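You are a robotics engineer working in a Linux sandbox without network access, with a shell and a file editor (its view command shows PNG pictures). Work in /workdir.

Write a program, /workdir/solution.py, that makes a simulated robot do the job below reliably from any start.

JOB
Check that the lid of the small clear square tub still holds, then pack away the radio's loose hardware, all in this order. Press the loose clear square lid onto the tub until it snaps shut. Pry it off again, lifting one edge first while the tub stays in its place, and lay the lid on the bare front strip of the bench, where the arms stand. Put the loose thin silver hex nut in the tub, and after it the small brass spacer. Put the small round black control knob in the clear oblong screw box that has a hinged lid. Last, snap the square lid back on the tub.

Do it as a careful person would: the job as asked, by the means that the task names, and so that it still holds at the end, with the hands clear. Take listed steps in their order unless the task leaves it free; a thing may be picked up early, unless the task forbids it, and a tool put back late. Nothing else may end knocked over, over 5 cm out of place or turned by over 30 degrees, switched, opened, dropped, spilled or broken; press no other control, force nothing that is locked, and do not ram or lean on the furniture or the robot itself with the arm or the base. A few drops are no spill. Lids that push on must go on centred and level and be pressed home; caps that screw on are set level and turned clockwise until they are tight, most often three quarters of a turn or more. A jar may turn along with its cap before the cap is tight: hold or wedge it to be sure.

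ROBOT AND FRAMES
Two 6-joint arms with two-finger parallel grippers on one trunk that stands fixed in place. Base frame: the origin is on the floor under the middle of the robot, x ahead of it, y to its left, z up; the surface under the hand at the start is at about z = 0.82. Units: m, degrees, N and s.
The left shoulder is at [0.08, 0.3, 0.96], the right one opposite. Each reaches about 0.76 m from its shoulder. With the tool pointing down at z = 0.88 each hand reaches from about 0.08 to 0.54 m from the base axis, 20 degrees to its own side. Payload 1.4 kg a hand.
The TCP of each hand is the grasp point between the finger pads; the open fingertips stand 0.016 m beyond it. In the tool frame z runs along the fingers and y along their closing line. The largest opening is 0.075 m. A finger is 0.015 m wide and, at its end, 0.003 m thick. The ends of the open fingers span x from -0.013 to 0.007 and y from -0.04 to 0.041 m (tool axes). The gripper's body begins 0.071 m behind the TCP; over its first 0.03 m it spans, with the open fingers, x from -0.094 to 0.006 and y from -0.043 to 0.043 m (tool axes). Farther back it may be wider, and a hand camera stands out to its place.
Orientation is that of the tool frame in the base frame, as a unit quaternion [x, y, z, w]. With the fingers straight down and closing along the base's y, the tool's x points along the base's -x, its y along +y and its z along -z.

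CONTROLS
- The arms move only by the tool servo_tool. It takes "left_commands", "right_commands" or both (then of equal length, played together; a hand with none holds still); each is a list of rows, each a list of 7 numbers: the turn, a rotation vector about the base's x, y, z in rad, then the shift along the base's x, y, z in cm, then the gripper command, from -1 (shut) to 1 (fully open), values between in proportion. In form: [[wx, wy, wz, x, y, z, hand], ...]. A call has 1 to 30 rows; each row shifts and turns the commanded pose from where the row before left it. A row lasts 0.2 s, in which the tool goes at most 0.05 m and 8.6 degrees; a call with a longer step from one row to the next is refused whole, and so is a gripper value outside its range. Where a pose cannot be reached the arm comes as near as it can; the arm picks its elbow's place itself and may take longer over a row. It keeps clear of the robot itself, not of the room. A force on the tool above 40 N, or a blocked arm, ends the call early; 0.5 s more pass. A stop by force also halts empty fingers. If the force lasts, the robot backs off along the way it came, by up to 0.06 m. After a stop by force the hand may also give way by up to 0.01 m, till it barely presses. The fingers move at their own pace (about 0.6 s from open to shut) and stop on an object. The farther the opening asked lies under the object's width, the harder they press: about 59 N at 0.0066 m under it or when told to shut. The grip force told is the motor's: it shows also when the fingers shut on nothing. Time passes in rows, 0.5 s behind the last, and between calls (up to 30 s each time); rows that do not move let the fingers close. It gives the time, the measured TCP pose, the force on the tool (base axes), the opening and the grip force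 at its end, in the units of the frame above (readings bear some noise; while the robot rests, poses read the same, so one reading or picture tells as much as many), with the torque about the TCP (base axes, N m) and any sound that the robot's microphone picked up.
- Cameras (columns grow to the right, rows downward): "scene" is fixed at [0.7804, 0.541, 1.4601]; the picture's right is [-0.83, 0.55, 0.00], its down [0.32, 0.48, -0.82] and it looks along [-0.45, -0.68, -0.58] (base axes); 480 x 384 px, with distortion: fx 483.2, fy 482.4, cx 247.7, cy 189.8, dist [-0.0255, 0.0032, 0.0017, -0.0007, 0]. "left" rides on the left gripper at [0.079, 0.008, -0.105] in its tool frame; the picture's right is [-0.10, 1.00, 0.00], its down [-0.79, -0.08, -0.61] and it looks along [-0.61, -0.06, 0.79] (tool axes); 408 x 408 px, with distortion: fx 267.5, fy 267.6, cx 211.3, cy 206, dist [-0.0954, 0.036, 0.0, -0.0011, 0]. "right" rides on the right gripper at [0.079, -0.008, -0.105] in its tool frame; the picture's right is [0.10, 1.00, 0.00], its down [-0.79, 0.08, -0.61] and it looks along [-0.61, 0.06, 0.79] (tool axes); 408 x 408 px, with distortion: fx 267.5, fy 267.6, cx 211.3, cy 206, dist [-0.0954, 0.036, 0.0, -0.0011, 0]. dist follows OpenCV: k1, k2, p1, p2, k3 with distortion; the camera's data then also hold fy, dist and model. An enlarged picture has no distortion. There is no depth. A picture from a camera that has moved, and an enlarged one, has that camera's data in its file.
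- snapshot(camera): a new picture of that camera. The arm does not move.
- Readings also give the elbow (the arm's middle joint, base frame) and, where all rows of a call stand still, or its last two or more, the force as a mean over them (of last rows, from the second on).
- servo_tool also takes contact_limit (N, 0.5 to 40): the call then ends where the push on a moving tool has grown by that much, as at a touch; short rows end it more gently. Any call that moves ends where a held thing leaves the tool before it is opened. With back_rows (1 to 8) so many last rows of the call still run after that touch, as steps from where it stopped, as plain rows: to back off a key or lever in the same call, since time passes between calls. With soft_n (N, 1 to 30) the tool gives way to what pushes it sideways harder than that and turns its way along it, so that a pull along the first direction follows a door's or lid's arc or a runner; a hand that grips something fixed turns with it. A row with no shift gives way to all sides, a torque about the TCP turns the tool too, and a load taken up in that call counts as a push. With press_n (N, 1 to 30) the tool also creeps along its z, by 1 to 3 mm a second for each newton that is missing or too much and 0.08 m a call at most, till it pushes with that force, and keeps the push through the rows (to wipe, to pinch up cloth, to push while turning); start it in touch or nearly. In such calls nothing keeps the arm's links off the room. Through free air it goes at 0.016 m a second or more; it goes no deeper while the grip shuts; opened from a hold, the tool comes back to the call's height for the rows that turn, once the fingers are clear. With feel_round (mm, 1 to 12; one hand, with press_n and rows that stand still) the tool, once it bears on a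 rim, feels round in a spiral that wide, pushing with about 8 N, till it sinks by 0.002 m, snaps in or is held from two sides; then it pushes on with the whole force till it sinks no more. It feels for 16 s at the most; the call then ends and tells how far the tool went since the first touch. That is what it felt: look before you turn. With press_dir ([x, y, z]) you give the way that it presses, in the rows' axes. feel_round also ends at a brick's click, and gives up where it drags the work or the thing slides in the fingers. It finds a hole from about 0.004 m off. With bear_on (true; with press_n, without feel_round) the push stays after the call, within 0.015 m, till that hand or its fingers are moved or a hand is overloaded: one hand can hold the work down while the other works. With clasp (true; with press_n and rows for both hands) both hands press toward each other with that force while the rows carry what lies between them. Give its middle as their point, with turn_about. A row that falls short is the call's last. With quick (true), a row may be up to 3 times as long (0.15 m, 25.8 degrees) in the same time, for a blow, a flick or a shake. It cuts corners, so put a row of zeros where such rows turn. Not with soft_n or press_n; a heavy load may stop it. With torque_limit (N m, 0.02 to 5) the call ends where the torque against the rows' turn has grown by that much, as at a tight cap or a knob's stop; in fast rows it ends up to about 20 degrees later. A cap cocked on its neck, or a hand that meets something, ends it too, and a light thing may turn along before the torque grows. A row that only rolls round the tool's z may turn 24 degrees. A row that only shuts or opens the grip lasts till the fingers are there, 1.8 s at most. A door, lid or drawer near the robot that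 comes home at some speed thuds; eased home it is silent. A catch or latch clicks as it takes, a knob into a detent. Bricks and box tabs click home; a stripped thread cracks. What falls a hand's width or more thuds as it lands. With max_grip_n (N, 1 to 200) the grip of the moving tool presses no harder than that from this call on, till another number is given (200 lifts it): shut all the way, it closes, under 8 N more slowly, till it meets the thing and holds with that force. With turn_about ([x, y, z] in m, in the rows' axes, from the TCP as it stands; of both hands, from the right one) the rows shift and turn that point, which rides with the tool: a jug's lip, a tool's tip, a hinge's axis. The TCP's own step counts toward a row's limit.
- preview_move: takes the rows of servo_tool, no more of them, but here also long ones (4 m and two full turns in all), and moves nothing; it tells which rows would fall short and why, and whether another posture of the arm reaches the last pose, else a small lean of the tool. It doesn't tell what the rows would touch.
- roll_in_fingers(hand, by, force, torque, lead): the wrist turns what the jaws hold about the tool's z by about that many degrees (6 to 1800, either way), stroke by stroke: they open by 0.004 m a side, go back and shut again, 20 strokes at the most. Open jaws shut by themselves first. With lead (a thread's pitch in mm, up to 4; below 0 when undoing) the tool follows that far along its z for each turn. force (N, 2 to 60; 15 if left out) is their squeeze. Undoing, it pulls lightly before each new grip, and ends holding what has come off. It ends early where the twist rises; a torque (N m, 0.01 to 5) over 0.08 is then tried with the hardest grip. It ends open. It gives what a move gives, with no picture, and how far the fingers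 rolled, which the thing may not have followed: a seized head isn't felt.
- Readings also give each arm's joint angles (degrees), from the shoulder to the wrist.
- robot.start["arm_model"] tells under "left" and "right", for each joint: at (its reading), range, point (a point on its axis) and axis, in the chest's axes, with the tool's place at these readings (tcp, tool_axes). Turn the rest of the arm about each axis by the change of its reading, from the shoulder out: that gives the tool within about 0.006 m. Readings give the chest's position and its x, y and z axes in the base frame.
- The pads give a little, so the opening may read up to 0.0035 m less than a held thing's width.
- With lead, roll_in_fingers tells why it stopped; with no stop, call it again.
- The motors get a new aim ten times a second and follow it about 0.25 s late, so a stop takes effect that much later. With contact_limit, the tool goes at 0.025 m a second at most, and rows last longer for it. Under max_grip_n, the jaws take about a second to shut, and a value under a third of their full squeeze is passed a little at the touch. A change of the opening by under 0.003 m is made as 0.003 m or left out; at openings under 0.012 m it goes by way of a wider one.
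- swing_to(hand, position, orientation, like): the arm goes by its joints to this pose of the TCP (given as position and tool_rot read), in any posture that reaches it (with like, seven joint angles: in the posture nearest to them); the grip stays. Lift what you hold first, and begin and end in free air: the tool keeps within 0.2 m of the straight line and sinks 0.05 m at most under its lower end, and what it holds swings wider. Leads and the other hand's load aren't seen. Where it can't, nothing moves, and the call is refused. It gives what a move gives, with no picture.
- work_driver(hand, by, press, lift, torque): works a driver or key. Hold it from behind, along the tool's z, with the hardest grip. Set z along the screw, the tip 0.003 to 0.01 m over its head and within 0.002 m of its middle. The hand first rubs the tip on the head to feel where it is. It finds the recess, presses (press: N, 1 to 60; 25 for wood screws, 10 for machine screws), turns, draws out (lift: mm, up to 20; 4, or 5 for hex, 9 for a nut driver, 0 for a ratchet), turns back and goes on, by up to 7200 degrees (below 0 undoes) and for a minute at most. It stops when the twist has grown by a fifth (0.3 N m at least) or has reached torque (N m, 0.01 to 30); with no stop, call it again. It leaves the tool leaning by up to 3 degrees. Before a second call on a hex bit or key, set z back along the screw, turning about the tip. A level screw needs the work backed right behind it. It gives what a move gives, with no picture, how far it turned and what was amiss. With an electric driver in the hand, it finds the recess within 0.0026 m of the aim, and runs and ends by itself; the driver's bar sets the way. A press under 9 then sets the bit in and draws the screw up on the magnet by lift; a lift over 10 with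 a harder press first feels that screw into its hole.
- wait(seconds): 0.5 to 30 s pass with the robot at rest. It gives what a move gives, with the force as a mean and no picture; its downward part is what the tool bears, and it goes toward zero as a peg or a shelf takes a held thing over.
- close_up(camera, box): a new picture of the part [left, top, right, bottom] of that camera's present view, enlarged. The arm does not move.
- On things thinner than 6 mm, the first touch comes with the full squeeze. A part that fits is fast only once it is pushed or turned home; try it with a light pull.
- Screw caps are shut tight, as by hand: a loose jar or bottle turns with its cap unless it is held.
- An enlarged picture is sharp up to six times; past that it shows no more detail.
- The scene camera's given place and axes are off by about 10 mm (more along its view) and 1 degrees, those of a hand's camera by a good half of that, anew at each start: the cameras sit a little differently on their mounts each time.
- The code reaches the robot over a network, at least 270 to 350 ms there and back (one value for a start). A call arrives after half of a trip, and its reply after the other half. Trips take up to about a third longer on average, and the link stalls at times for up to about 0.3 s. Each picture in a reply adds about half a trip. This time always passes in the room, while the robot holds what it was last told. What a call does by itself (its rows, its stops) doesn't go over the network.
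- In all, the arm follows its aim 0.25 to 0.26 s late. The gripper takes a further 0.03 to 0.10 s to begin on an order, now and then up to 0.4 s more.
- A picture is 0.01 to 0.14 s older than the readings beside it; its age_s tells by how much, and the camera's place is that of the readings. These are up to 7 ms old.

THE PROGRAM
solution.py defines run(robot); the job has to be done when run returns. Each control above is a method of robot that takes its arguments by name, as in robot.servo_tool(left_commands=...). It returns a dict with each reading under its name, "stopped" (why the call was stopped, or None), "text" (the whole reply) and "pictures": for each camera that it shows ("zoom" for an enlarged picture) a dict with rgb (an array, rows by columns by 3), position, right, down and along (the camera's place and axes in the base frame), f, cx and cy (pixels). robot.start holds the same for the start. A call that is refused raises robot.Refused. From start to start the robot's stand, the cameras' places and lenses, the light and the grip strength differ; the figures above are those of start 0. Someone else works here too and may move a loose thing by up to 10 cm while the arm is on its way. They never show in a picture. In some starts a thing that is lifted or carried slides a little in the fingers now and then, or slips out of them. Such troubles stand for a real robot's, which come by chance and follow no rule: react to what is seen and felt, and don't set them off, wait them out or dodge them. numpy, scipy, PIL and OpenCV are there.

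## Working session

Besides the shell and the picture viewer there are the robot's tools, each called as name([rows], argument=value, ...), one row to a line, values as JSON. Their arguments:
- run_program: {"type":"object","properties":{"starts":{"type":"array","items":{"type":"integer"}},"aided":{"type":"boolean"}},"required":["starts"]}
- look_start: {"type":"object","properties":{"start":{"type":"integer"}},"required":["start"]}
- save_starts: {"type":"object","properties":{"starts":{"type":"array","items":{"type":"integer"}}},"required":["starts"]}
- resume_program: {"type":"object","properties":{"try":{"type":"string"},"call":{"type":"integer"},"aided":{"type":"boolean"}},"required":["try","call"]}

Start 0 reads:
time_s: 0.0
left_position: [0.3969, 0.2979, 0.8849]
left_tool_rot: [0.004, 1.0, -0.002, 0.0]
left_wrist_force: [-0.1, -0.6, 0.1]
left_wrist_torque: [0.0, -0.02, 0.0]
left_finger_gap: 0.0749
left_grip_force: 0.1
left_joint angles: [0.3, 26.7, 0.0, 93.3, 60.0, 89.7, -0.3]
left_elbow: [0.1989, 0.2991, 1.196]
right_position: [0.3973, -0.2994, 0.8844]
right_tool_rot: [-0.005, 1.0, -0.004, 0.0]
right_wrist_force: [-0.8, 0.9, 0.1]
right_wrist_torque: [-0.03, 0.01, 0.0]
right_finger_gap: 0.0749
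right_grip_force: 0.0
right_joint angles: [0.3, 26.8, 0.0, 93.3, 59.9, 90.4, -0.2]
right_elbow: [0.199, -0.2991, 1.1962]
chest position: [0.0002, -0.0001, 0.9601]
chest axes: [[1.0, 0.0, 0.0], [0.0, 1.0, 0.0], [0.0, 0.0, 1.0]]
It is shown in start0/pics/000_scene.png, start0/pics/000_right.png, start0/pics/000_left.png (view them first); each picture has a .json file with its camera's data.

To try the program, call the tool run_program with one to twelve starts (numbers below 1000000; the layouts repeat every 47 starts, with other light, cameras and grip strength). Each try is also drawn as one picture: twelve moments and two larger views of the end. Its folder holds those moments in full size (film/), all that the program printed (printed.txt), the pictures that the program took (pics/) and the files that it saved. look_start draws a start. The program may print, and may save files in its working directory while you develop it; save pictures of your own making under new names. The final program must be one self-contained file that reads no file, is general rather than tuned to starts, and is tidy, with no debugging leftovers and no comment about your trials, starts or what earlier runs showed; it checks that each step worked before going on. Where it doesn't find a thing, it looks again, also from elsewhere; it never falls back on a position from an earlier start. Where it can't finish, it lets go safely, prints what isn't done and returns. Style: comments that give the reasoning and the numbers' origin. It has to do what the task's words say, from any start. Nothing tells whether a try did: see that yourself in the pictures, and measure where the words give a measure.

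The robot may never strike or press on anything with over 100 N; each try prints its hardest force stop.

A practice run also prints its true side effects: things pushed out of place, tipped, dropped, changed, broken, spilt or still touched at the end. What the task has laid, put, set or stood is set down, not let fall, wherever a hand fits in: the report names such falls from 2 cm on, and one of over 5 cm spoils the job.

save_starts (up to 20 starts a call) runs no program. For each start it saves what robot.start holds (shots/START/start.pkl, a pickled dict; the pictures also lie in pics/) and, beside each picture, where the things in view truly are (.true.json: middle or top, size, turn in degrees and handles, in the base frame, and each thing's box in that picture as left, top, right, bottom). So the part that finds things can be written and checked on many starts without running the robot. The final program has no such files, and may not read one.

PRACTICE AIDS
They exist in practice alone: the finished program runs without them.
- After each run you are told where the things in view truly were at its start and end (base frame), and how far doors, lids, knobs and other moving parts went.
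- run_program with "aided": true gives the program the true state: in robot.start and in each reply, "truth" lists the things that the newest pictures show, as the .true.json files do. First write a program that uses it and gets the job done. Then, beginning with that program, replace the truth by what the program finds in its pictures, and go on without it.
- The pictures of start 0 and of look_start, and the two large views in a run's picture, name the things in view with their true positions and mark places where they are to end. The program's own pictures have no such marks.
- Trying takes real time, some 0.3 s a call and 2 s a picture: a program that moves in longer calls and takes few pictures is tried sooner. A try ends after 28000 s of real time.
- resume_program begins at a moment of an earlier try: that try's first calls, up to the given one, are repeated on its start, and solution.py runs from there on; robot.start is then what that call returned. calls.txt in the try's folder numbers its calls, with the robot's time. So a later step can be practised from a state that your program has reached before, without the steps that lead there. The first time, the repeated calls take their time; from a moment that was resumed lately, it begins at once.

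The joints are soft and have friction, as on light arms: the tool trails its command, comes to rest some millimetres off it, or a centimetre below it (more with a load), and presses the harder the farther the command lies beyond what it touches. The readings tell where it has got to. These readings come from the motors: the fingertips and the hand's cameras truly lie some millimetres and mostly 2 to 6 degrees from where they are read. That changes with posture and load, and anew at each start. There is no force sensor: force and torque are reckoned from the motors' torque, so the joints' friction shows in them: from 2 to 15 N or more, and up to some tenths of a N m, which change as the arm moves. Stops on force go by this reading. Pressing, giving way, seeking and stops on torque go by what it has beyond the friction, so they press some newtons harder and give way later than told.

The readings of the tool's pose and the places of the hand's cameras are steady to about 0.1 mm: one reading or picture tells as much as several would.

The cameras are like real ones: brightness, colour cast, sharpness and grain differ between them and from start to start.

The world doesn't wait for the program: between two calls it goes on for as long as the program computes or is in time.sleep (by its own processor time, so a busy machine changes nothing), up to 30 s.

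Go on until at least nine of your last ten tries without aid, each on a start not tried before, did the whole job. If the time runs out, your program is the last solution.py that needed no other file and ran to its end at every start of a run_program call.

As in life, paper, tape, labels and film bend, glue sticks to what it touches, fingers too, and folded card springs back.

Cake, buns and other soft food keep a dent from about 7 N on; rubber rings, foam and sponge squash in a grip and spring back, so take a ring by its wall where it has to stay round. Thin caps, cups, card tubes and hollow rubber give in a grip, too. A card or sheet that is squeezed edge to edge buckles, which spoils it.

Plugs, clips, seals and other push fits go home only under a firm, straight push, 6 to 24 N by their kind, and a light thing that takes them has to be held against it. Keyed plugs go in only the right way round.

```bash
cd /workdir; ls -laR . | head -50; cat start0/pics/*.json; nproc; free -g; python3 -V
```

```text
.:
total 16
drwxr-xr-x  4 agent agent 4096 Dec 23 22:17 .
drwxr-xr-x 22 root  root  4096 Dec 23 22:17 ..
drwxr-xr-x  2 agent agent 4096 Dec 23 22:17 pics
drwxr-xr-x  3 agent agent 4096 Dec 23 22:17 start0

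./pics:
total 8
drwxr-xr-x 2 agent agent 4096 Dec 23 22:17 .
drwxr-xr-x 4 agent agent 4096 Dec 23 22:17 ..

./start0:
total 12
drwxr-xr-x 3 agent agent 4096 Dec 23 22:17 .
drwxr-xr-x 4 agent agent 4096 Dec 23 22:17 ..
drwxr-xr-x 2 agent agent 4096 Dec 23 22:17 pics

./start0/pics:
total 792
drwxr-xr-x 2 agent agent   4096 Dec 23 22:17 .
drwxr-xr-x 3 agent agent   4096 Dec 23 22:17 ..
-rw-r--r-- 1 agent agent    274 Jan  1  1970 000_left.json
-rw-r--r-- 1 agent agent 243632 Jan  1  1970 000_left.png
-rw-r--r-- 1 agent agent    275 Jan  1  1970 000_right.json
-rw-r--r-- 1 agent agent 253991 Jan  1  1970 000_right.png
-rw-r--r-- 1 agent agent    276 Jan  1  1970 000_scene.json
-rw-r--r-- 1 agent agent 284857 Jan  1  1970 000_scene.png
{"position": [0.3175, 0.3071, 0.9908], "right": [0.1075, 0.9942, -0.0054], "down": [0.786, -0.0817, 0.6128], "along": [0.6089, -0.0702, -0.7902], "f": 267.5, "cx": 211.3, "cy": 206.0, "fy": 267.6, "dist": [-0.0954, 0.036, 0.0, -0.0011, 0], "model": "radial", "age_s": 0.122}{"position": [0.3182, -0.3073, 0.9894], "right": [-0.1058, 0.9944, -0.0068], "down": [0.7858, 0.0878, 0.6123], "along": [0.6094, 0.0593, -0.7906], "f": 267.5, "cx": 211.3, "cy": 206.0, "fy": 267.6, "dist": [-0.0954, 0.036, 0.0, -0.0011, 0], "model": "radial", "age_s": 0.095}{"position": [0.7804, 0.541, 1.4601], "right": [-0.8345, 0.5511, 0.0], "down": [0.3172, 0.4804, -0.8177], "along": [-0.4506, -0.6823, -0.5756], "f": 483.2, "cx": 247.7, "cy": 189.8, "fy": 482.4, "dist": [-0.0255, 0.0032, 0.0017, -0.0007, 0], "model": "radial", "age_s": 0.092}2
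               total        used        free      shared  buff/cache   available
Mem:               3           0           3           0           0           3
Swap:              0           0           0
Python 3.13.15
```

View /workdir/start0/pics/000_scene.png

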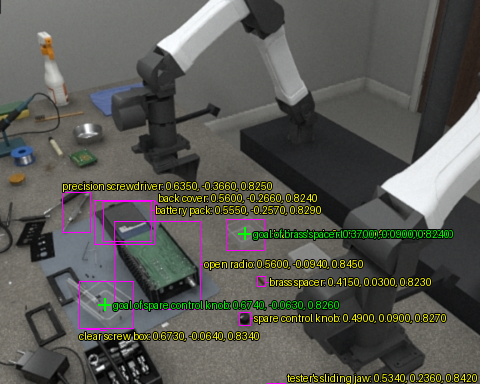

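View /workdir/start0/pics/000_right.png

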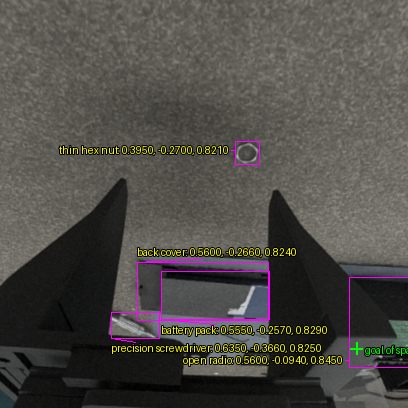

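View /workdir/start0/pics/000_left.png

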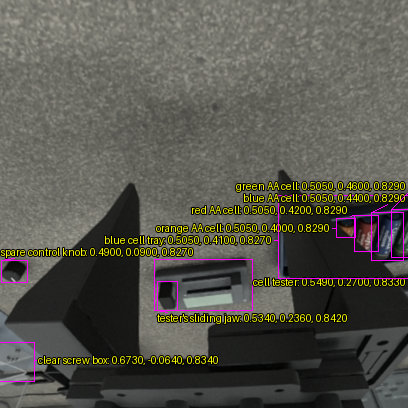

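save_starts(starts=[0,1,2,3,4,5,6,7,8,9,10,11,12,13,14,15,16,17,18,19])

```text
shots/0: start.pkl, pics/000_scene.true.json, pics/000_right.true.json, pics/000_left.true.json
shots/1: start.pkl, pics/000_scene.true.json, pics/000_right.true.json, pics/000_left.true.json
shots/2: start.pkl, pics/000_scene.true.json, pics/000_right.true.json, pics/000_left.true.json
shots/3: start.pkl, pics/000_scene.true.json, pics/000_right.true.json, pics/000_left.true.json
shots/4: start.pkl, pics/000_scene.true.json, pics/000_right.true.json, pics/000_left.true.json
shots/5: start.pkl, pics/000_scene.true.json, pics/000_right.true.json, pics/000_left.true.json
shots/6: start.pkl, pics/000_scene.true.json, pics/000_right.true.json, pics/000_left.true.json
shots/7: start.pkl, pics/000_scene.true.json, pics/000_right.true.json, pics/000_left.true.json
shots/8: start.pkl, pics/000_scene.true.json, pics/000_right.true.json, pics/000_left.true.json
shots/9: start.pkl, pics/000_scene.true.json, pics/000_right.true.json, pics/000_left.true.json
shots/10: start.pkl, pics/000_scene.true.json, pics/000_right.true.json, pics/000_left.true.json
shots/11: start.pkl, pics/000_scene.true.json, pics/000_right.true.json, pics/000_left.true.json
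shots/12: start.pkl, pics/000_scene.true.json, pics/000_right.true.json, pics/000_left.true.json
shots/13: start.pkl, pics/000_scene.true.json, pics/000_right.true.json, pics/000_left.true.json
shots/14: start.pkl, pics/000_scene.true.json, pics/000_right.true.json, pics/000_left.true.json
shots/15: start.pkl, pics/000_scene.true.json, pics/000_right.true.json, pics/000_left.true.json
shots/16: start.pkl, pics/000_scene.true.json, pics/000_right.true.json, pics/000_left.true.json
shots/17: start.pkl, pics/000_scene.true.json, pics/000_right.true.json, pics/000_left.true.json
shots/18: start.pkl, pics/000_scene.true.json, pics/000_right.true.json, pics/000_left.true.json
shots/19: start.pkl, pics/000_scene.true.json, pics/000_right.true.json, pics/000_left.true.json
```

look_start(start=1)

```text
time_s: 0.0
left_position: [0.3968, 0.3024, 0.8857]
left_tool_rot: [0.0, 1.0, 0.003, 0.0]
left_wrist_force: [0.2, 1.4, 0.5]
left_wrist_torque: [-0.03, 0.0, 0.01]
left_finger_gap: 0.075
left_grip_force: 0.0
left_joint angles: [-0.3, 26.6, 0.0, 93.3, 60.1, 90.3, -0.3]
left_elbow: [0.1979, 0.3011, 1.196]
right_position: [0.3974, -0.303, 0.8849]
right_tool_rot: [0.0, 1.0, -0.002, 0.001]
right_wrist_force: [-0.1, -0.6, 0.2]
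right_wrist_torque: [-0.01, 0.0, 0.02]
right_finger_gap: 0.075
right_grip_force: 0.2
right_joint angles: [-0.3, 26.7, 0.0, 93.3, 59.8, 90.3, -0.3]
right_elbow: [0.199, -0.301, 1.196]
chest position: [-0.0001, -0.0001, 0.96]
chest axes: [[1.0, 0.0, 0.0], [0.0, 1.0, 0.0], [0.0, 0.0, 1.0]]
pictures: runs/002_start1/pics/000_scene.png, runs/002_start1/pics/000_right.png, runs/002_start1/pics/000_left.png
```

```bash
cd /workdir; cat shots/0/pics/000_scene.true.json; echo; cat shots/0/pics/000_right.true.json; echo; python3 -c "
import pickle
d=pickle.load(open('shots/0/start.pkl','rb'))
for k,v in d.items():
    if k=='pictures':
        for c,p in v.items(): print(c,{a:(b if a!='rgb' else b.shape) for a,b in p.items()})
    else: print(k,v)
"; pip list 2>/dev/null
```

```text
{"time_s": 0.0, "things": [{"name": "clear nut tub", "centre": [0.37, -0.09, 0.832], "size": [0.06, 0.06, 0.024], "yaw": -90.0, "tilt": 0, "foot_top_z": [0.82, 0.844], "box": [226, 219, 264, 250]}, {"name": "thin hex nut", "centre": [0.395, -0.27, 0.821], "size": [0.016, 0.014, 0.002], "yaw": -90.0, "tilt": 0, "foot_top_z": [0.82, 0.822]}, {"name": "brass spacer", "centre": [0.415, 0.03, 0.823], "size": [0.02, 0.006, 0.006], "yaw": -90.0, "tilt": 0, "foot_top_z": [0.82, 0.826], "box": [257, 276, 265, 286]}, {"name": "spare control knob", "centre": [0.49, 0.09, 0.827], "size": [0.017, 0.017, 0.014], "yaw": -90.0, "tilt": 0, "foot_top_z": [0.82, 0.834], "box": [239, 312, 250, 325]}, {"name": "clear screw box", "centre": [0.673, -0.064, 0.834], "size": [0.081, 0.057, 0.025], "yaw": -72.0, "tilt": 0, "foot_top_z": [0.821, 0.846], "box": [79, 281, 133, 328]}, {"name": "tester's sliding jaw", "centre": [0.534, 0.236, 0.842], "handles": [[0.534, 0.23, 0.844]], "moves": "slides", "axis": [0.0, 1.0, 0.0], "now":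 -0.0, "shut_open": [0.0, 0.006], "box": [267, 383, 283, 389]}, {"name": "orange AA cell", "centre": [0.505, 0.4, 0.829], "size": [0.05, 0.014, 0.014], "yaw": -2.0, "tilt": 0, "foot_top_z": [0.822, 0.836]}, {"name": "cell tester", "centre": [0.549, 0.27, 0.833], "size": [0.09, 0.062, 0.027], "yaw": -90.0, "tilt": 0, "foot_top_z": [0.82, 0.847]}, {"name": "blue cell tray", "centre": [0.505, 0.41, 0.827], "size": [0.13, 0.07, 0.014], "yaw": -90.0, "tilt": 0, "foot_top_z": [0.82, 0.834]}, {"name": "red AA cell", "centre": [0.505, 0.42, 0.829], "size": [0.05, 0.014, 0.014], "yaw": 2.0, "tilt": 0, "foot_top_z": [0.822, 0.836]}, {"name": "battery pack", "centre": [0.555, -0.257, 0.829], "size": [0.128, 0.066, 0.011], "yaw": -89.0, "tilt": 0, "foot_top_z": [0.824, 0.835], "box": [103, 201, 151, 241]}, {"name": "back cover", "centre": [0.56, -0.266, 0.824], "size": [0.158, 0.085, 0.006], "yaw": -89.0, "tilt": 0, "foot_top_z": [0.821, 0.827], "box": [94, 200, 154, 244]}, {"name": "blue AA cell", "centre": [0.505, 0.44, 0.829], "size": [0.05, 0.014, 0.014], "yaw": 0.0, "tilt": 0, "foot_top_z": [0.822, 0.836]}, {"name": "green AA cell", "centre": [0.505, 0.46, 0.829], "size": [0.05, 0.014, 0.014], "yaw": -2.0, "tilt": 0, "foot_top_z": [0.822, 0.836]}, {"name": "precision screwdriver", "centre": [0.635, -0.366, 0.825], "size": [0.14, 0.011, 0.011], "yaw": -131.0, "tilt": 0, "foot_top_z": [0.82, 0.831], "box": [62, 192, 90, 232]}, {"name": "open radio", "centre": [0.56, -0.094, 0.845], "size": [0.182, 0.095, 0.047], "yaw": -90.0, "tilt": 0, "foot_top_z": [0.821, 0.868], "box": [114, 221, 200, 309]}]}
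{"time_s": 0.0, "things": [{"name": "clear nut tub", "centre": [0.37, -0.09, 0.832], "size": [0.06, 0.06, 0.024], "yaw": -90.0, "tilt": 0, "foot_top_z": [0.82, 0.844]}, {"name": "thin hex nut", "centre": [0.395, -0.27, 0.821], "size": [0.016, 0.014, 0.002], "yaw": -90.0, "tilt": 0, "foot_top_z": [0.82, 0.822], "box": [235, 141, 259, 164]}, {"name": "brass spacer", "centre": [0.415, 0.03, 0.823], "size": [0.02, 0.006, 0.006], "yaw": -90.0, "tilt": 0, "foot_top_z": [0.82, 0.826]}, {"name": "spare control knob", "centre": [0.49, 0.09, 0.827], "size": [0.017, 0.017, 0.014], "yaw": -90.0, "tilt": 0, "foot_top_z": [0.82, 0.834]}, {"name": "clear screw box", "centre": [0.673, -0.064, 0.834], "size": [0.081, 0.057, 0.025], "yaw": -72.0, "tilt": 0, "foot_top_z": [0.821, 0.846]}, {"name": "tester's sliding jaw", "centre": [0.534, 0.236, 0.842], "handles": [[0.534, 0.23, 0.844]], "moves": "slides", "axis": [0.0, 1.0, 0.0], "now": -0.0, "shut_open": [0.0, 0.006]}, {"name": "orange AA cell", "centre": [0.505, 0.4, 0.829], "size": [0.05, 0.014, 0.014], "yaw": -2.0, "tilt": 0, "foot_top_z": [0.822, 0.836]}, {"name": "cell tester", "centre": [0.549, 0.27, 0.833], "size": [0.09, 0.062, 0.027], "yaw": -90.0, "tilt": 0, "foot_top_z": [0.82, 0.847]}, {"name": "blue cell tray", "centre": [0.505, 0.41, 0.827], "size": [0.13, 0.07, 0.014], "yaw": -90.0, "tilt": 0, "foot_top_z": [0.82, 0.834]}, {"name": "red AA cell", "centre": [0.505, 0.42, 0.829], "size": [0.05, 0.014, 0.014], "yaw": 2.0, "tilt": 0, "foot_top_z": [0.822, 0.836]}, {"name": "battery pack", "centre": [0.555, -0.257, 0.829], "size": [0.128, 0.066, 0.011], "yaw": -89.0, "tilt": 0, "foot_top_z": [0.824, 0.835], "box": [161, 271, 269, 319]}, {"name": "back cover", "centre": [0.56, -0.266, 0.824], "size": [0.158, 0.085, 0.006], "yaw":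 -89.0, "tilt": 0, "foot_top_z": [0.821, 0.827], "box": [137, 262, 268, 320]}, {"name": "blue AA cell", "centre": [0.505, 0.44, 0.829], "size": [0.05, 0.014, 0.014], "yaw": 0.0, "tilt": 0, "foot_top_z": [0.822, 0.836]}, {"name": "green AA cell", "centre": [0.505, 0.46, 0.829], "size": [0.05, 0.014, 0.014], "yaw": -2.0, "tilt": 0, "foot_top_z": [0.822, 0.836]}, {"name": "precision screwdriver", "centre": [0.635, -0.366, 0.825], "size": [0.14, 0.011, 0.011], "yaw": -131.0, "tilt": 0, "foot_top_z": [0.82, 0.831], "box": [111, 312, 159, 338]}, {"name": "open radio", "centre": [0.56, -0.094, 0.845], "size": [0.182, 0.095, 0.047], "yaw": -90.0, "tilt": 0, "foot_top_z": [0.821, 0.868], "box": [349, 277, 424, 367]}]}
stopped None
text time_s: 0.0
left_position: [0.3969, 0.2979, 0.8849]
left_tool_rot: [0.004, 1.0, -0.002, 0.0]
left_wrist_force: [-0.1, -0.6, 0.1]
left_wrist_torque: [0.0, -0.02, 0.0]
left_finger_gap: 0.0749
left_grip_force: 0.1
left_joint angles: [0.3, 26.7, 0.0, 93.3, 60.0, 89.7, -0.3]
left_elbow: [0.1989, 0.2991, 1.196]
right_position: [0.3973, -0.2994, 0.8844]
right_tool_rot: [-0.005, 1.0, -0.004, 0.0]
right_wrist_force: [-0.8, 0.9, 0.1]
right_wrist_torque: [-0.03, 0.01, 0.0]
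right_finger_gap: 0.0749
right_grip_force: 0.0
right_joint angles: [0.3, 26.8, 0.0, 93.3, 59.9, 90.4, -0.2]
right_elbow: [0.199, -0.2991, 1.1962]
chest position: [0.0002, -0.0001, 0.9601]
chest axes: [[1.0, 0.0, 0.0], [0.0, 1.0, 0.0], [0.0, 0.0, 1.0]]
time_s 0.0
left_position [0.3969, 0.2979, 0.8849]
left_tool_rot [0.004, 1.0, -0.002, 0.0]
left_wrist_force [-0.1, -0.6, 0.1]
left_wrist_torque [0.0, -0.02, 0.0]
left_finger_gap 0.0749
left_grip_force 0.1
left_joint angles [0.3, 26.7, 0.0, 93.3, 60.0, 89.7, -0.3]
left_elbow [0.1989, 0.2991, 1.196]
right_position [0.3973, -0.2994, 0.8844]
right_tool_rot [-0.005, 1.0, -0.004, 0.0]
right_wrist_force [-0.8, 0.9, 0.1]
right_wrist_torque [-0.03, 0.01, 0.0]
right_finger_gap 0.0749
right_grip_force 0.0
right_joint angles [0.3, 26.8, 0.0, 93.3, 59.9, 90.4, -0.2]
right_elbow [0.199, -0.2991, 1.1962]
chest position [0.0002, -0.0001, 0.9601]
chest axes [[1.0, 0.0, 0.0], [0.0, 1.0, 0.0], [0.0, 0.0, 1.0]]
scene {'position': array([0.7804, 0.541 , 1.4601]), 'right': array([-0.8345,  0.5511,  0.    ]), 'down': array([ 0.3172,  0.4804, -0.8177]), 'along': array([-0.4506, -0.6823, -0.5756]), 'f': 483.2, 'cx': 247.7, 'cy': 189.8, 'fy': 482.4, 'dist': array([-0.0255,  0.0032,  0.0017, -0.0007,  0.    ]), 'model': 'radial', 'age_s': 0.092, 'rgb': (384, 480, 3)}
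right {'position': array([ 0.3182, -0.3073,  0.9894]), 'right': array([-0.1058,  0.9944, -0.0068]), 'down': array([0.7858, 0.0878, 0.6123]), 'along': array([ 0.6094,  0.0593, -0.7906]), 'f': 267.5, 'cx': 211.3, 'cy': 206.0, 'fy': 267.6, 'dist': array([-0.0954,  0.036 ,  0.    , -0.0011,  0.    ]), 'model': 'radial', 'age_s': 0.095, 'rgb': (408, 408, 3)}
left {'position': array([0.3175, 0.3071, 0.9908]), 'right': array([ 0.1075,  0.9942, -0.0054]), 'down': array([ 0.786 , -0.0817,  0.6128]), 'along': array([ 0.6089, -0.0702, -0.7902]), 'f': 267.5, 'cx': 211.3, 'cy': 206.0, 'fy': 267.6, 'dist': array([-0.0954,  0.036 ,  0.    , -0.0011,  0.    ]), 'model': 'radial', 'age_s': 0.122, 'rgb': (408, 408, 3)}
arm_model {'left': {'at': [0.25, 26.72, 0.0, 93.27, 60.03, 89.67, -0.27], 'range': [[-148.0, 173.0], [-88.0, 118.0], [0.0, 0.0], [2.0, 175.0], [-88.0, 88.0], [2.0, 178.0], [-118.0, 118.0]], 'point': [[0.06, 0.3, -0.0409], [0.08, 0.2999, 0.0], [0.08, 0.2999, 0.0], [0.1987, 0.2994, 0.2358], [0.4409, 0.2983, 0.1653], [0.4804, 0.2982, 0.0913], [0.4408, 0.2981, 0.056]], 'axis': [[0.0, 0.0, -1.0], [0.0044, 1.0, 0.0], [0.0, 0.0, 0.0], [0.0044, 1.0, 0.0], [0.0044, 1.0, 0.0], [1.0, -0.0044, -0.0004], [0.0005, 0.0057, 1.0]], 'slides': [False, False, False, False, False, False, False], 'tcp': [0.3968, 0.2978, -0.075], 'tool_axes': [[-1.0, 0.0092, 0.0004], [0.0092, 0.9999, -0.0057], [-0.0005, -0.0057, -1.0]]}, 'right': {'at': [0.31, 26.81, 0.0, 93.27, 59.91, 90.39, -0.21], 'range': [[-148.0, 173.0], [-88.0, 118.0], [0.0, 0.0], [2.0, 175.0], [-88.0, 88.0], [2.0, 178.0], [-118.0, 118.0]], 'point': [[0.06, -0.3, -0.0409], [0.08, -0.2999, 0.0], [0.08, -0.2999, 0.0], [0.1991, -0.2992, 0.2356], [0.4412, -0.2979, 0.1647], [0.4807, -0.2977, 0.0907], [0.4412, -0.2982, 0.0554]], 'axis': [[0.0, 0.0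, 1.0], [-0.0054, 1.0, 0.0], [0.0, 0.0, 0.0], [-0.0054, 1.0, 0.0], [-0.0054, 1.0, 0.0], [-1.0, -0.0054, -0.0001], [0.0001, -0.0068, -1.0]], 'slides': [False, False, False, False, False, False, False], 'tcp': [0.3972, -0.2995, -0.0756], 'tool_axes': [[-1.0, -0.0091, -0.0001], [-0.0091, 0.9999, -0.0068], [0.0001, -0.0068, -1.0]]}}
```

View /workdir/runs/002_start1/pics/000_scene.png

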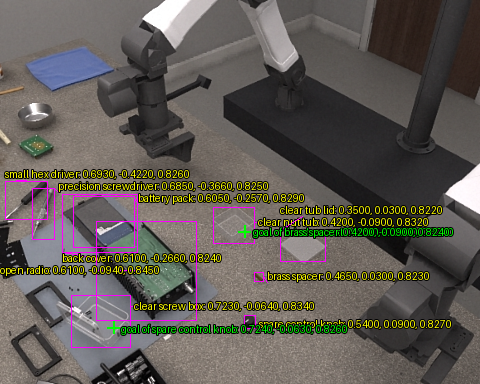

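save_starts(starts=[20,21,22,23,24,25,26,27,28,29,30,31,32,33,34,35,36,37,38,39])

```text
shots/20: start.pkl, pics/000_scene.true.json, pics/000_right.true.json, pics/000_left.true.json
shots/21: start.pkl, pics/000_scene.true.json, pics/000_right.true.json, pics/000_left.true.json
shots/22: start.pkl, pics/000_scene.true.json, pics/000_right.true.json, pics/000_left.true.json
shots/23: start.pkl, pics/000_scene.true.json, pics/000_right.true.json, pics/000_left.true.json
shots/24: start.pkl, pics/000_scene.true.json, pics/000_right.true.json, pics/000_left.true.json
shots/25: start.pkl, pics/000_scene.true.json, pics/000_right.true.json, pics/000_left.true.json
shots/26: start.pkl, pics/000_scene.true.json, pics/000_right.true.json, pics/000_left.true.json
shots/27: start.pkl, pics/000_scene.true.json, pics/000_right.true.json, pics/000_left.true.json
shots/28: start.pkl, pics/000_scene.true.json, pics/000_right.true.json, pics/000_left.true.json
shots/29: start.pkl, pics/000_scene.true.json, pics/000_right.true.json, pics/000_left.true.json
shots/30: start.pkl, pics/000_scene.true.json, pics/000_right.true.json, pics/000_left.true.json
shots/31: start.pkl, pics/000_scene.true.json, pics/000_right.true.json, pics/000_left.true.json
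shots/32: start.pkl, pics/000_scene.true.json, pics/000_right.true.json, pics/000_left.true.json
shots/33: start.pkl, pics/000_scene.true.json, pics/000_right.true.json, pics/000_left.true.json
shots/34: start.pkl, pics/000_scene.true.json, pics/000_right.true.json, pics/000_left.true.json
shots/35: start.pkl, pics/000_scene.true.json, pics/000_right.true.json, pics/000_left.true.json
shots/36: start.pkl, pics/000_scene.true.json, pics/000_right.true.json, pics/000_left.true.json
shots/37: start.pkl, pics/000_scene.true.json, pics/000_right.true.json, pics/000_left.true.json
shots/38: start.pkl, pics/000_scene.true.json, pics/000_right.true.json, pics/000_left.true.json
shots/39: start.pkl, pics/000_scene.true.json, pics/000_right.true.json, pics/000_left.true.json
```

save_starts(starts=[40,41,42,43,44,45,46,47,48])

```text
shots/40: start.pkl, pics/000_scene.true.json, pics/000_right.true.json, pics/000_left.true.json
shots/41: start.pkl, pics/000_scene.true.json, pics/000_right.true.json, pics/000_left.true.json
shots/42: start.pkl, pics/000_scene.true.json, pics/000_right.true.json, pics/000_left.true.json
shots/43: start.pkl, pics/000_scene.true.json, pics/000_right.true.json, pics/000_left.true.json
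shots/44: start.pkl, pics/000_scene.true.json, pics/000_right.true.json, pics/000_left.true.json
shots/45: start.pkl, pics/000_scene.true.json, pics/000_right.true.json, pics/000_left.true.json
shots/46: start.pkl, pics/000_scene.true.json, pics/000_right.true.json, pics/000_left.true.json
shots/47: start.pkl, pics/000_scene.true.json, pics/000_right.true.json, pics/000_left.true.json
shots/48: start.pkl, pics/000_scene.true.json, pics/000_right.true.json, pics/000_left.true.json
```

```bash
cd /workdir; cat > tab.py <<'E'
import json,glob,sys
for s in range(49):
    T={}
    for c in ['scene','right','left']:
        for t in json.load(open(f'shots/{s}/pics/000_{c}.true.json'))['things']:
            T.setdefault(t['name'],t); 
            if 'box' in t: T[t['name']].setdefault('in',[]).append(c[0])
    o=f'{s:2d} '
    for n in ['clear nut tub','clear tub lid','thin hex nut','brass spacer','spare control knob','clear screw box','open radio']:
        t=T.get(n)
        o+=(f"{t['centre'][0]:.3f},{t['centre'][1]:6.3f},{t['yaw']:5.0f} {''.join(t.get('in',[])):2s}| " if t else ' '*22+'| ')
    print(o)
    if s==1: print(T['clear tub lid'])
E
python3 tab.py
python3 - <<'E'
import pickle,cv2,numpy as np
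for k in range(2):
    ims=[]
    for s in range(k*6,k*6+6):
        d=pickle.load(open(f'shots/{s}/start.pkl','rb'))
        ims.append(cv2.resize(d['pictures']['scene']['rgb'][:,:,::-1],None,fx=1.4,fy=1.4,interpolation=cv2.INTER_CUBIC))
    cv2.imwrite(f'm{k}.png',np.vstack([np.hstack(ims[:3]),np.hstack(ims[3:])]))
E
```

```text
 0 0.370,-0.090,  -90 s |                       | 0.395,-0.270,  -90 r | 0.415, 0.030,  -90 s | 0.490, 0.090,  -90 sl| 0.673,-0.064,  -72 sl| 0.560,-0.094,  -90 sr| 
 1 0.420,-0.090,  -90 sr| 0.350, 0.030,  -90 s | 0.445,-0.270,  -90 r | 0.465, 0.030,  -90 s | 0.540, 0.090,  -90 sl| 0.723,-0.064,  -72 sr| 0.610,-0.094,  -90 sr| 
{'name': 'clear tub lid', 'centre': [0.35, 0.03, 0.822], 'size': [0.063, 0.063, 0.005], 'yaw': -90.0, 'tilt': 0, 'foot_top_z': [0.82, 0.824], 'box': [280, 230, 325, 261], 'in': ['s']}
 2 0.420, 0.010,  -90 s | 0.350, 0.130,  -90 sl| 0.445,-0.170,  -90 r | 0.465, 0.130,  -90 sl| 0.540, 0.190,  -90 s | 0.723, 0.036,  -72 sr|                       | 
 3 0.470,-0.040,  -90 sr| 0.400, 0.080,  -90 s |                       | 0.515, 0.080,  -90 sl| 0.590, 0.140,  -90 s | 0.773,-0.014,  -72 srl| 0.660,-0.044,  -90 srl| 
 4 0.420,-0.040,  -90 s | 0.350, 0.080,  -90 s | 0.445,-0.220,  -90 sr| 0.465, 0.080,  -90 s | 0.540, 0.140,  -90 s | 0.723,-0.014,  -72 srl|                       | 
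 5 0.370,-0.090,  -90 s |                       | 0.395,-0.270,  -90 r | 0.415, 0.030,  -90 s | 0.490, 0.090,  -90 sl| 0.673,-0.064,  -72 srl| 0.560,-0.094,  -90 sr| 
 6 0.420,-0.090,  -90 s | 0.350, 0.030,  -90 s | 0.445,-0.270,  -90 r | 0.465, 0.030,  -90 s | 0.540, 0.090,  -90 sl| 0.723,-0.064,  -72 sl| 0.610,-0.094,  -90 srl| 
 7 0.420, 0.010,  -90 s | 0.350, 0.130,  -90 s | 0.445,-0.170,  -90 sr| 0.465, 0.130,  -90 sl| 0.540, 0.190,  -90 s | 0.723, 0.036,  -72 sr|                       | 
 8 0.470,-0.040,  -90 s | 0.400, 0.080,  -90 sl| 0.495,-0.220,  -90 s | 0.515, 0.080,  -90 sl| 0.590, 0.140,  -90 s | 0.773,-0.014,  -72 srl|                       | 
 9 0.420,-0.040,  -90 s | 0.350, 0.080,  -90 s |                       | 0.465, 0.080,  -90 sl| 0.540, 0.140,  -90 s | 0.723,-0.014,  -72 srl|                       | 
10 0.370,-0.090,  -90 s |                       | 0.395,-0.270,  -90 r | 0.415, 0.030,  -90 s | 0.490, 0.090,  -90 sl| 0.673,-0.064,  -72 srl|                       | 
11 0.420,-0.090,  -90 sr|                       | 0.445,-0.270,  -90 sr| 0.465, 0.030,  -90 s | 0.540, 0.090,  -90 sl| 0.723,-0.064,  -72 s |                       | 
12 0.420, 0.010,  -90 s | 0.350, 0.130,  -90 sl| 0.445,-0.170,  -90 r | 0.465, 0.130,  -90 sl| 0.540, 0.190,  -90 s | 0.723, 0.036,  -72 srl|                       | 
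13 0.470,-0.040,  -90 s | 0.400, 0.080,  -90 s |                       | 0.515, 0.080,  -90 sl| 0.590, 0.140,  -90 s | 0.773,-0.014,  -72 sl| 0.660,-0.044,  -90 srl| 
14 0.420,-0.040,  -90 s | 0.350, 0.080,  -90 s | 0.445,-0.220,  -90 sr| 0.465, 0.080,  -90 sl| 0.540, 0.140,  -90 s | 0.723,-0.014,  -72 srl|                       | 
15 0.370,-0.090,  -90 s |                       | 0.395,-0.270,  -90 r | 0.415, 0.030,  -90 s | 0.490, 0.090,  -90 sl| 0.673,-0.064,  -72 srl|                       | 
16 0.420,-0.090,  -90 s |                       | 0.445,-0.270,  -90 sr| 0.465, 0.030,  -90 s | 0.540, 0.090,  -90 sl| 0.723,-0.064,  -72 sl|                       | 
17 0.420, 0.010,  -90 s | 0.350, 0.130,  -90 sl| 0.445,-0.170,  -90 sr| 0.465, 0.130,  -90 sl| 0.540, 0.190,  -90 s | 0.723, 0.036,  -72 srl|                       | 
18 0.470,-0.040,  -90 s | 0.400, 0.080,  -90 s | 0.495,-0.220,  -90 s | 0.515, 0.080,  -90 sl| 0.590, 0.140,  -90 s | 0.773,-0.014,  -72 srl|                       | 
19 0.420,-0.040,  -90 s | 0.350, 0.080,  -90 s | 0.445,-0.220,  -90 sr| 0.465, 0.080,  -90 s | 0.540, 0.140,  -90 s | 0.723,-0.014,  -72 srl|                       | 
20 0.370,-0.090,  -90 s |                       | 0.395,-0.270,  -90 r | 0.415, 0.030,  -90 s | 0.490, 0.090,  -90 sl| 0.673,-0.064,  -72 sr| 0.560,-0.094,  -90 sr| 
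21 0.420,-0.090,  -90 sr| 0.350, 0.030,  -90 s | 0.445,-0.270,  -90 r | 0.465, 0.030,  -90 s | 0.540, 0.090,  -90 sl| 0.723,-0.064,  -72 srl| 0.610,-0.094,  -90 sr| 
22 0.420, 0.010,  -90 s | 0.350, 0.130,  -90 sl| 0.445,-0.170,  -90 sr| 0.465, 0.130,  -90 sl| 0.540, 0.190,  -90 s | 0.723, 0.036,  -72 sr|                       | 
23 0.470,-0.040,  -90 s | 0.400, 0.080,  -90 s | 0.495,-0.220,  -90 s | 0.515, 0.080,  -90 sl| 0.590, 0.140,  -90 s | 0.773,-0.014,  -72 sl|                       | 
24 0.420,-0.040,  -90 s | 0.350, 0.080,  -90 s | 0.445,-0.220,  -90 sr| 0.465, 0.080,  -90 s | 0.540, 0.140,  -90 s | 0.723,-0.014,  -72 sl|                       | 
25 0.370,-0.090,  -90 s |                       | 0.395,-0.270,  -90 sr| 0.415, 0.030,  -90 s | 0.490, 0.090,  -90 sl| 0.673,-0.064,  -72 srl|                       | 
26 0.420,-0.090,  -90 sr| 0.350, 0.030,  -90 s | 0.445,-0.270,  -90 r | 0.465, 0.030,  -90 s | 0.540, 0.090,  -90 sl| 0.723,-0.064,  -72 sr| 0.610,-0.094,  -90 sr| 
27 0.420, 0.010,  -90 s | 0.350, 0.130,  -90 sl| 0.445,-0.170,  -90 sr| 0.465, 0.130,  -90 sl| 0.540, 0.190,  -90 s | 0.723, 0.036,  -72 srl|                       | 
28 0.470,-0.040,  -90 s | 0.400, 0.080,  -90 s | 0.495,-0.220,  -90 sr| 0.515, 0.080,  -90 sl| 0.590, 0.140,  -90 s | 0.773,-0.014,  -72 sl|                       | 
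29 0.420,-0.040,  -90 s | 0.350, 0.080,  -90 s | 0.445,-0.220,  -90 r | 0.465, 0.080,  -90 sl| 0.540, 0.140,  -90 s | 0.723,-0.014,  -72 srl| 0.610,-0.044,  -90 srl| 
30 0.420, 0.010,  -90 s | 0.350, 0.130,  -90 sl| 0.445,-0.170,  -90 r | 0.465, 0.130,  -90 sl| 0.540, 0.190,  -90 s | 0.723, 0.036,  -72 srl|                       | 
31 0.470,-0.040,  -90 s | 0.400, 0.080,  -90 s |                       | 0.515, 0.080,  -90 sl| 0.590, 0.140,  -90 s | 0.773,-0.014,  -72 sl| 0.660,-0.044,  -90 srl| 
32 0.420,-0.040,  -90 s | 0.350, 0.080,  -90 s | 0.445,-0.220,  -90 r | 0.465, 0.080,  -90 s | 0.540, 0.140,  -90 s | 0.723,-0.014,  -72 srl|                       | 
33 0.470,-0.040,  -90 sr| 0.400, 0.080,  -90 s | 0.495,-0.220,  -90 r | 0.515, 0.080,  -90 sl| 0.590, 0.140,  -90 s | 0.773,-0.014,  -72 sl| 0.660,-0.044,  -90 srl| 
34 0.420,-0.040,  -90 s | 0.350, 0.080,  -90 s |                       | 0.465, 0.080,  -90 sl| 0.540, 0.140,  -90 s | 0.723,-0.014,  -72 sr| 0.610,-0.044,  -90 srl| 
35 0.470,-0.040,  -90 s | 0.400, 0.080,  -90 s | 0.495,-0.220,  -90 s | 0.515, 0.080,  -90 s | 0.590, 0.140,  -90 s | 0.773,-0.014,  -72 srl|                       | 
36 0.420,-0.040,  -90 s | 0.350, 0.080,  -90 s | 0.445,-0.220,  -90 r | 0.465, 0.080,  -90 sl| 0.540, 0.140,  -90 s | 0.723,-0.014,  -72 srl|                       | 
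37 0.470,-0.040,  -90 s | 0.400, 0.080,  -90 sl| 0.495,-0.220,  -90 s | 0.515, 0.080,  -90 sl| 0.590, 0.140,  -90 s | 0.773,-0.014,  -72 srl|                       | 
38 0.420,-0.040,  -90 s | 0.350, 0.080,  -90 s | 0.445,-0.220,  -90 sr| 0.465, 0.080,  -90 s | 0.540, 0.140,  -90 s | 0.723,-0.014,  -72 srl|                       | 
39 0.420,-0.040,  -90 s | 0.350, 0.080,  -90 s | 0.445,-0.220,  -90 r | 0.465, 0.080,  -90 s | 0.540, 0.140,  -90 s | 0.723,-0.014,  -72 srl|                       | 
40 0.420,-0.040,  -90 s | 0.350, 0.080,  -90 s | 0.445,-0.220,  -90 r | 0.465, 0.080,  -90 s | 0.540, 0.140,  -90 s | 0.723,-0.014,  -72 srl|                       | 
41 0.420,-0.040,  -90 s | 0.350, 0.080,  -90 s |                       | 0.465, 0.080,  -90 s | 0.540, 0.140,  -90 s | 0.723,-0.014,  -72 srl|                       | 
42 0.420,-0.040,  -90 s | 0.350, 0.080,  -90 s |                       | 0.465, 0.080,  -90 sl| 0.540, 0.140,  -90 s | 0.723,-0.014,  -72 srl|                       | 
43 0.420,-0.040,  -90 s | 0.350, 0.080,  -90 s | 0.445,-0.220,  -90 r | 0.465, 0.080,  -90 s | 0.540, 0.140,  -90 s | 0.723,-0.014,  -72 srl|                       | 
44 0.420,-0.040,  -90 s | 0.350, 0.080,  -90 s |                       | 0.465, 0.080,  -90 sl| 0.540, 0.140,  -90 s | 0.723,-0.014,  -72 srl|                       | 
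45 0.420,-0.040,  -90 s | 0.350, 0.080,  -90 s | 0.445,-0.220,  -90 s | 0.465, 0.080,  -90 s | 0.540, 0.140,  -90 s | 0.723,-0.014,  -72 sl|                       | 
46 0.420,-0.040,  -90 s | 0.350, 0.080,  -90 s | 0.445,-0.220,  -90 sr| 0.465, 0.080,  -90 sl| 0.540, 0.140,  -90 s | 0.723,-0.014,  -72 srl|                       | 
47 0.370,-0.090,  -90 s |                       | 0.395,-0.270,  -90 sr| 0.415, 0.030,  -90 s | 0.490, 0.090,  -90 sl| 0.673,-0.064,  -72 srl|                       | 
48 0.420,-0.090,  -90 sr| 0.350, 0.030,  -90 s | 0.445,-0.270,  -90 r | 0.465, 0.030,  -90 s | 0.540, 0.090,  -90 sl| 0.723,-0.064,  -72 srl| 0.610,-0.094,  -90 sr| 
```

View /workdir/m0.png

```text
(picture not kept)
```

```bash
cd /workdir; cat > solution.py <<'E'
import numpy as np, pickle
from scipy.spatial.transform import Rotation as Rot
def proj(p,X):
    d=np.array(X)-p['position']; z=d@p['along']
    return p['cx']+p['f']*(d@p['right'])/z, p['cy']+p['f']*(d@p['down'])/z
LOG=[]
def run(robot):
    def call(name,**k):
        r=getattr(robot,name)(**k); LOG.append((name,k,r)); return r
    s=robot.start
    sc=s['pictures']['scene']
    for X,h in [((0.385,0.02,0.83),60),((0.723,-0.014,0.83),45),((0.42,0.3,0.98),90),((0.42,-0.3,0.98),100)]:
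        u,v=proj(sc,X)
        try:
            r=call('close_up',camera='scene',box=[int(max(0,u-h)),int(max(0,v-h)),int(min(479,u+h)),int(min(383,v+h))])
        except robot.Refused as e: print('ref',e)
    print(r['text']); print({k:(v if k!='rgb' else v.shape) for k,v in r['pictures']['zoom'].items()})
    r=call('servo_tool',left_commands=[[0,0,0,-0.5,-2.2,0.3,1]]*10,right_commands=[[0,0,0,0.2,2.6-0.4,0.3,1]]*10)
    print(r['text']); print(r.keys(), r['pictures'].keys())
    for i in range(3):
        r=call('servo_tool',left_commands=[[0,0,0,0,0,0,1]]*2,right_commands=[[0,0,0,0,0,0,1]]*2)
        print(r['time_s'],r['left_position'],r['right_position'],r['left_wrist_force'])
    for cam in ['left','right']:
        call('snapshot',camera=cam)
        r=call('close_up',camera=cam,box=[104,60,304,260])
    print(r['text'])
    pickle.dump(LOG,open('log.pkl','wb'))
E
```

```text
(no output)
```

run_program(starts=[4], aided=true)

```text
start 4: the program ran to its end; ended at 11 s after 12 calls; force stops 0; side effects: none; picture: runs/005_start4/film.png
truly, at the start (base frame, m): clear nut tub middle [0.42, -0.04, 0.832], turned -90.0 degrees; thin hex nut middle [0.445, -0.22, 0.821], turned -90.0 degrees; brass spacer middle [0.465, 0.08, 0.823], turned -90.0 degrees; spare control knob middle [0.54, 0.14, 0.827], turned -90.0 degrees; clear screw box middle [0.723, -0.014, 0.834], turned -72.0 degrees; tester's sliding jaw middle [0.584, 0.286, 0.842], slid to -0.0 (shut 0.0, open 0.006); black AA cell middle [0.555, 0.41, 0.829], turned 2.0 degrees; purple AA cell middle [0.555, 0.43, 0.829], turned 0.0 degrees; cell tester middle [0.599, 0.32, 0.833], turned -90.0 degrees; orange AA cell middle [0.555, 0.45, 0.829], turned -2.0 degrees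; blue cell tray middle [0.555, 0.46, 0.827], turned -90.0 degrees; battery pack middle [0.605, -0.207, 0.829], turned -89.0 degrees; red AA cell middle [0.555, 0.47, 0.829], turned 2.0 degrees; clear tub lid middle [0.35, 0.08, 0.822], turned -90.0 degrees; back cover middle [0.61, -0.216, 0.824], turned -89.0 degrees; blue AA cell middle [0.555, 0.49, 0.829], turned 0.0 degrees
truly, at the end (base frame, m): clear nut tub middle [0.42, -0.04, 0.832], turned -90.0 degrees; thin hex nut middle [0.445, -0.22, 0.821], turned -90.0 degrees; brass spacer middle [0.465, 0.08, 0.823], turned -90.0 degrees; spare control knob middle [0.54, 0.14, 0.827], turned -90.0 degrees; clear screw box middle [0.723, -0.014, 0.834], turned -72.0 degrees; clear tub lid middle [0.35, 0.08, 0.822], turned -90.0 degrees; white battery wire middle [0.582, -0.134, 0.842]; black battery wire middle [0.584, -0.134, 0.843]; open radio middle [0.61, -0.044, 0.845], turned -90.0 degrees; battery pack middle [0.605, -0.207, 0.829], turned -89.0 degrees; back cover middle [0.61, -0.216, 0.824], turned -89.0 degrees; silicone work mat middle [0.668, -0.108, 0.822], turned -87.0 degrees; silver hex key middle [0.703, -0.157, 0.822], turned 71.0 degrees; dark hex key middle [0.704, -0.18, 0.822], turned -122.0 degrees; tester's sliding jaw middle [0.584, 0.286, 0.842], slid to -0.0 (shut 0.0, open 0.006); clear screw box lid middle [0.759, -0.002, 0.876], turned to 95.0 degrees (shut 0.0, open 175.0)
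truly, parts that move: tester's sliding jaw slides from 0 (shut) to 6 (open) mm: -0 at the start, -0 to -0 on the way, -0 at the end; clear screw box lid turns from 0 (shut) to 175 (open) degrees: 95 at the start, 95 to 95 on the way, 95 at the end
1.91 times; it has an f, cx and cy of its own
{'position': array([ 0.9261, -0.4887,  1.4041]), 'right': array([0.746 , 0.6659, 0.    ]), 'down': array([ 0.386 , -0.4324, -0.8148]), 'along': array([-0.5426,  0.6079, -0.5797]), 'f': 936.8, 'cx': 476.5, 'cy': 92.1, 'age_s': 0.033, 'rgb': (384, 480, 3)}
time_s: 4.7
left_position: [0.3464, 0.0831, 0.9184]
left_tool_rot: [0.001, 1.0, -0.003, 0.001]
left_wrist_force: [-5.6, 3.8, -2.0]
left_wrist_torque: [-0.12, 0.01, -0.09]
left_finger_gap: 0.075
left_grip_force: 0.1
left_joint angles: [33.2, 28.1, 0.0, 83.5, 68.2, 89.8, 33.1]
left_elbow: [0.1809, 0.221, 1.1929]
right_position: [0.4169, -0.0843, 0.9185]
right_tool_rot: [-0.002, 1.0, 0.002, 0.004]
right_wrist_force: [-8.8, -5.4, -2.1]
right_wrist_torque: [0.07, -0.01, 0.07]
right_finger_gap: 0.075
right_grip_force: 0.0
right_joint angles: [28.3, 43.4, 0.0, 58.6, 77.5, 90.0, 28.1]
right_elbow: [0.237, -0.205, 1.1519]
left joints allow a turn about the tool's z of: [160.0, -80.0]
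right joints allow a turn about the tool's z of: [90.0, -60.0]
chest position: [0.0001, -0.0, 0.9601]
chest axes: [[1.0, 0.0, 0.0], [0.0, 1.0, 0.0], [0.0, 0.0, 1.0]]
dict_keys(['stopped', 'text', 'time_s', 'left_position', 'left_tool_rot', 'left_wrist_force', 'left_wrist_torque', 'left_finger_gap', 'left_grip_force', 'left_joint angles', 'left_elbow', 'right_position', 'right_tool_rot', 'right_wrist_force', 'right_wrist_torque', 'right_finger_gap', 'right_grip_force', 'right_joint angles', 'right_elbow', "left joints allow a turn about the tool's z of", "right joints allow a turn about the tool's z of", 'chest position', 'chest axes', 'truth', 'pictures']) dict_keys([])
6.0 [0.3465, 0.0829, 0.9184] [0.4171, -0.0841, 0.9187] [-3.7, 3.1, -1.1]
7.2 [0.3466, 0.0829, 0.9184] [0.4171, -0.084, 0.9187] [-3.2, 2.3, -1.3]
8.5 [0.3466, 0.0828, 0.9184] [0.4171, -0.084, 0.9187] [-2.9, 3.5, -0.7]
1.96 times; it has an f, cx and cy of its own
```

```bash
cd /workdir; ls -R runs/005_start4 | head -50; cat runs/005_start4/calls.txt; python3 - <<'E'
import cv2,glob,numpy as np
f=sorted(glob.glob('runs/005_start4/pics/*.png')); print(f)
z=[x for x in f if 'zoom' in x]
ims=[cv2.resize(cv2.imread(x),None,fx=1.5,fy=1.5,interpolation=cv2.INTER_CUBIC) for x in z[:4]]
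print([i.shape for i in ims])
cv2.imwrite('m0.png',np.vstack([np.hstack(ims[:2]),np.hstack(ims[2:4])]))
ims=[cv2.resize(cv2.imread(x),(700,700),interpolation=cv2.INTER_CUBIC) for x in f[-4:]]
cv2.imwrite('m1.png',np.vstack([np.hstack(ims[:2]),np.hstack(ims[2:4])]))
E
```

```text
runs/005_start4:
calls.txt
film
film.png
log.pkl
pics
printed.txt
solution.py

runs/005_start4/film:
00_0s.png
01_0s.png
02_0s.png
03_6s.png
04_6s.png
05_6s.png
06_6s.png
07_6s.png
08_6s.png
09_11s.png
10_11s.png
11_11s.png

runs/005_start4/pics:
000_left.json
000_left.png
000_right.json
000_right.png
000_scene.json
000_scene.png
001_zoom.json
001_zoom.png
002_zoom.json
002_zoom.png
003_zoom.json
003_zoom.png
004_zoom.json
004_zoom.png
010_left.json
010_left.png
011_zoom.json
011_zoom.png
012_right.json
012_right.png
013_zoom.json
013_zoom.png
1 0.2 s close_up
2 0.7 s close_up
3 1.2 s close_up
4 1.7 s close_up
5 4.7 s servo_tool
6 6.0 s servo_tool
7 7.2 s servo_tool
8 8.5 s servo_tool
9 8.8 s snapshot
10 9.3 s close_up
11 9.8 s snapshot
12 10.2 s close_up
['runs/005_start4/pics/000_left.png', 'runs/005_start4/pics/000_right.png', 'runs/005_start4/pics/000_scene.png', 'runs/005_start4/pics/001_zoom.png', 'runs/005_start4/pics/002_zoom.png', 'runs/005_start4/pics/003_zoom.png', 'runs/005_start4/pics/004_zoom.png', 'runs/005_start4/pics/010_left.png', 'runs/005_start4/pics/011_zoom.png', 'runs/005_start4/pics/012_right.png', 'runs/005_start4/pics/013_zoom.png']
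[(576, 720, 3), (576, 720, 3), (576, 720, 3), (576, 720, 3)]
```

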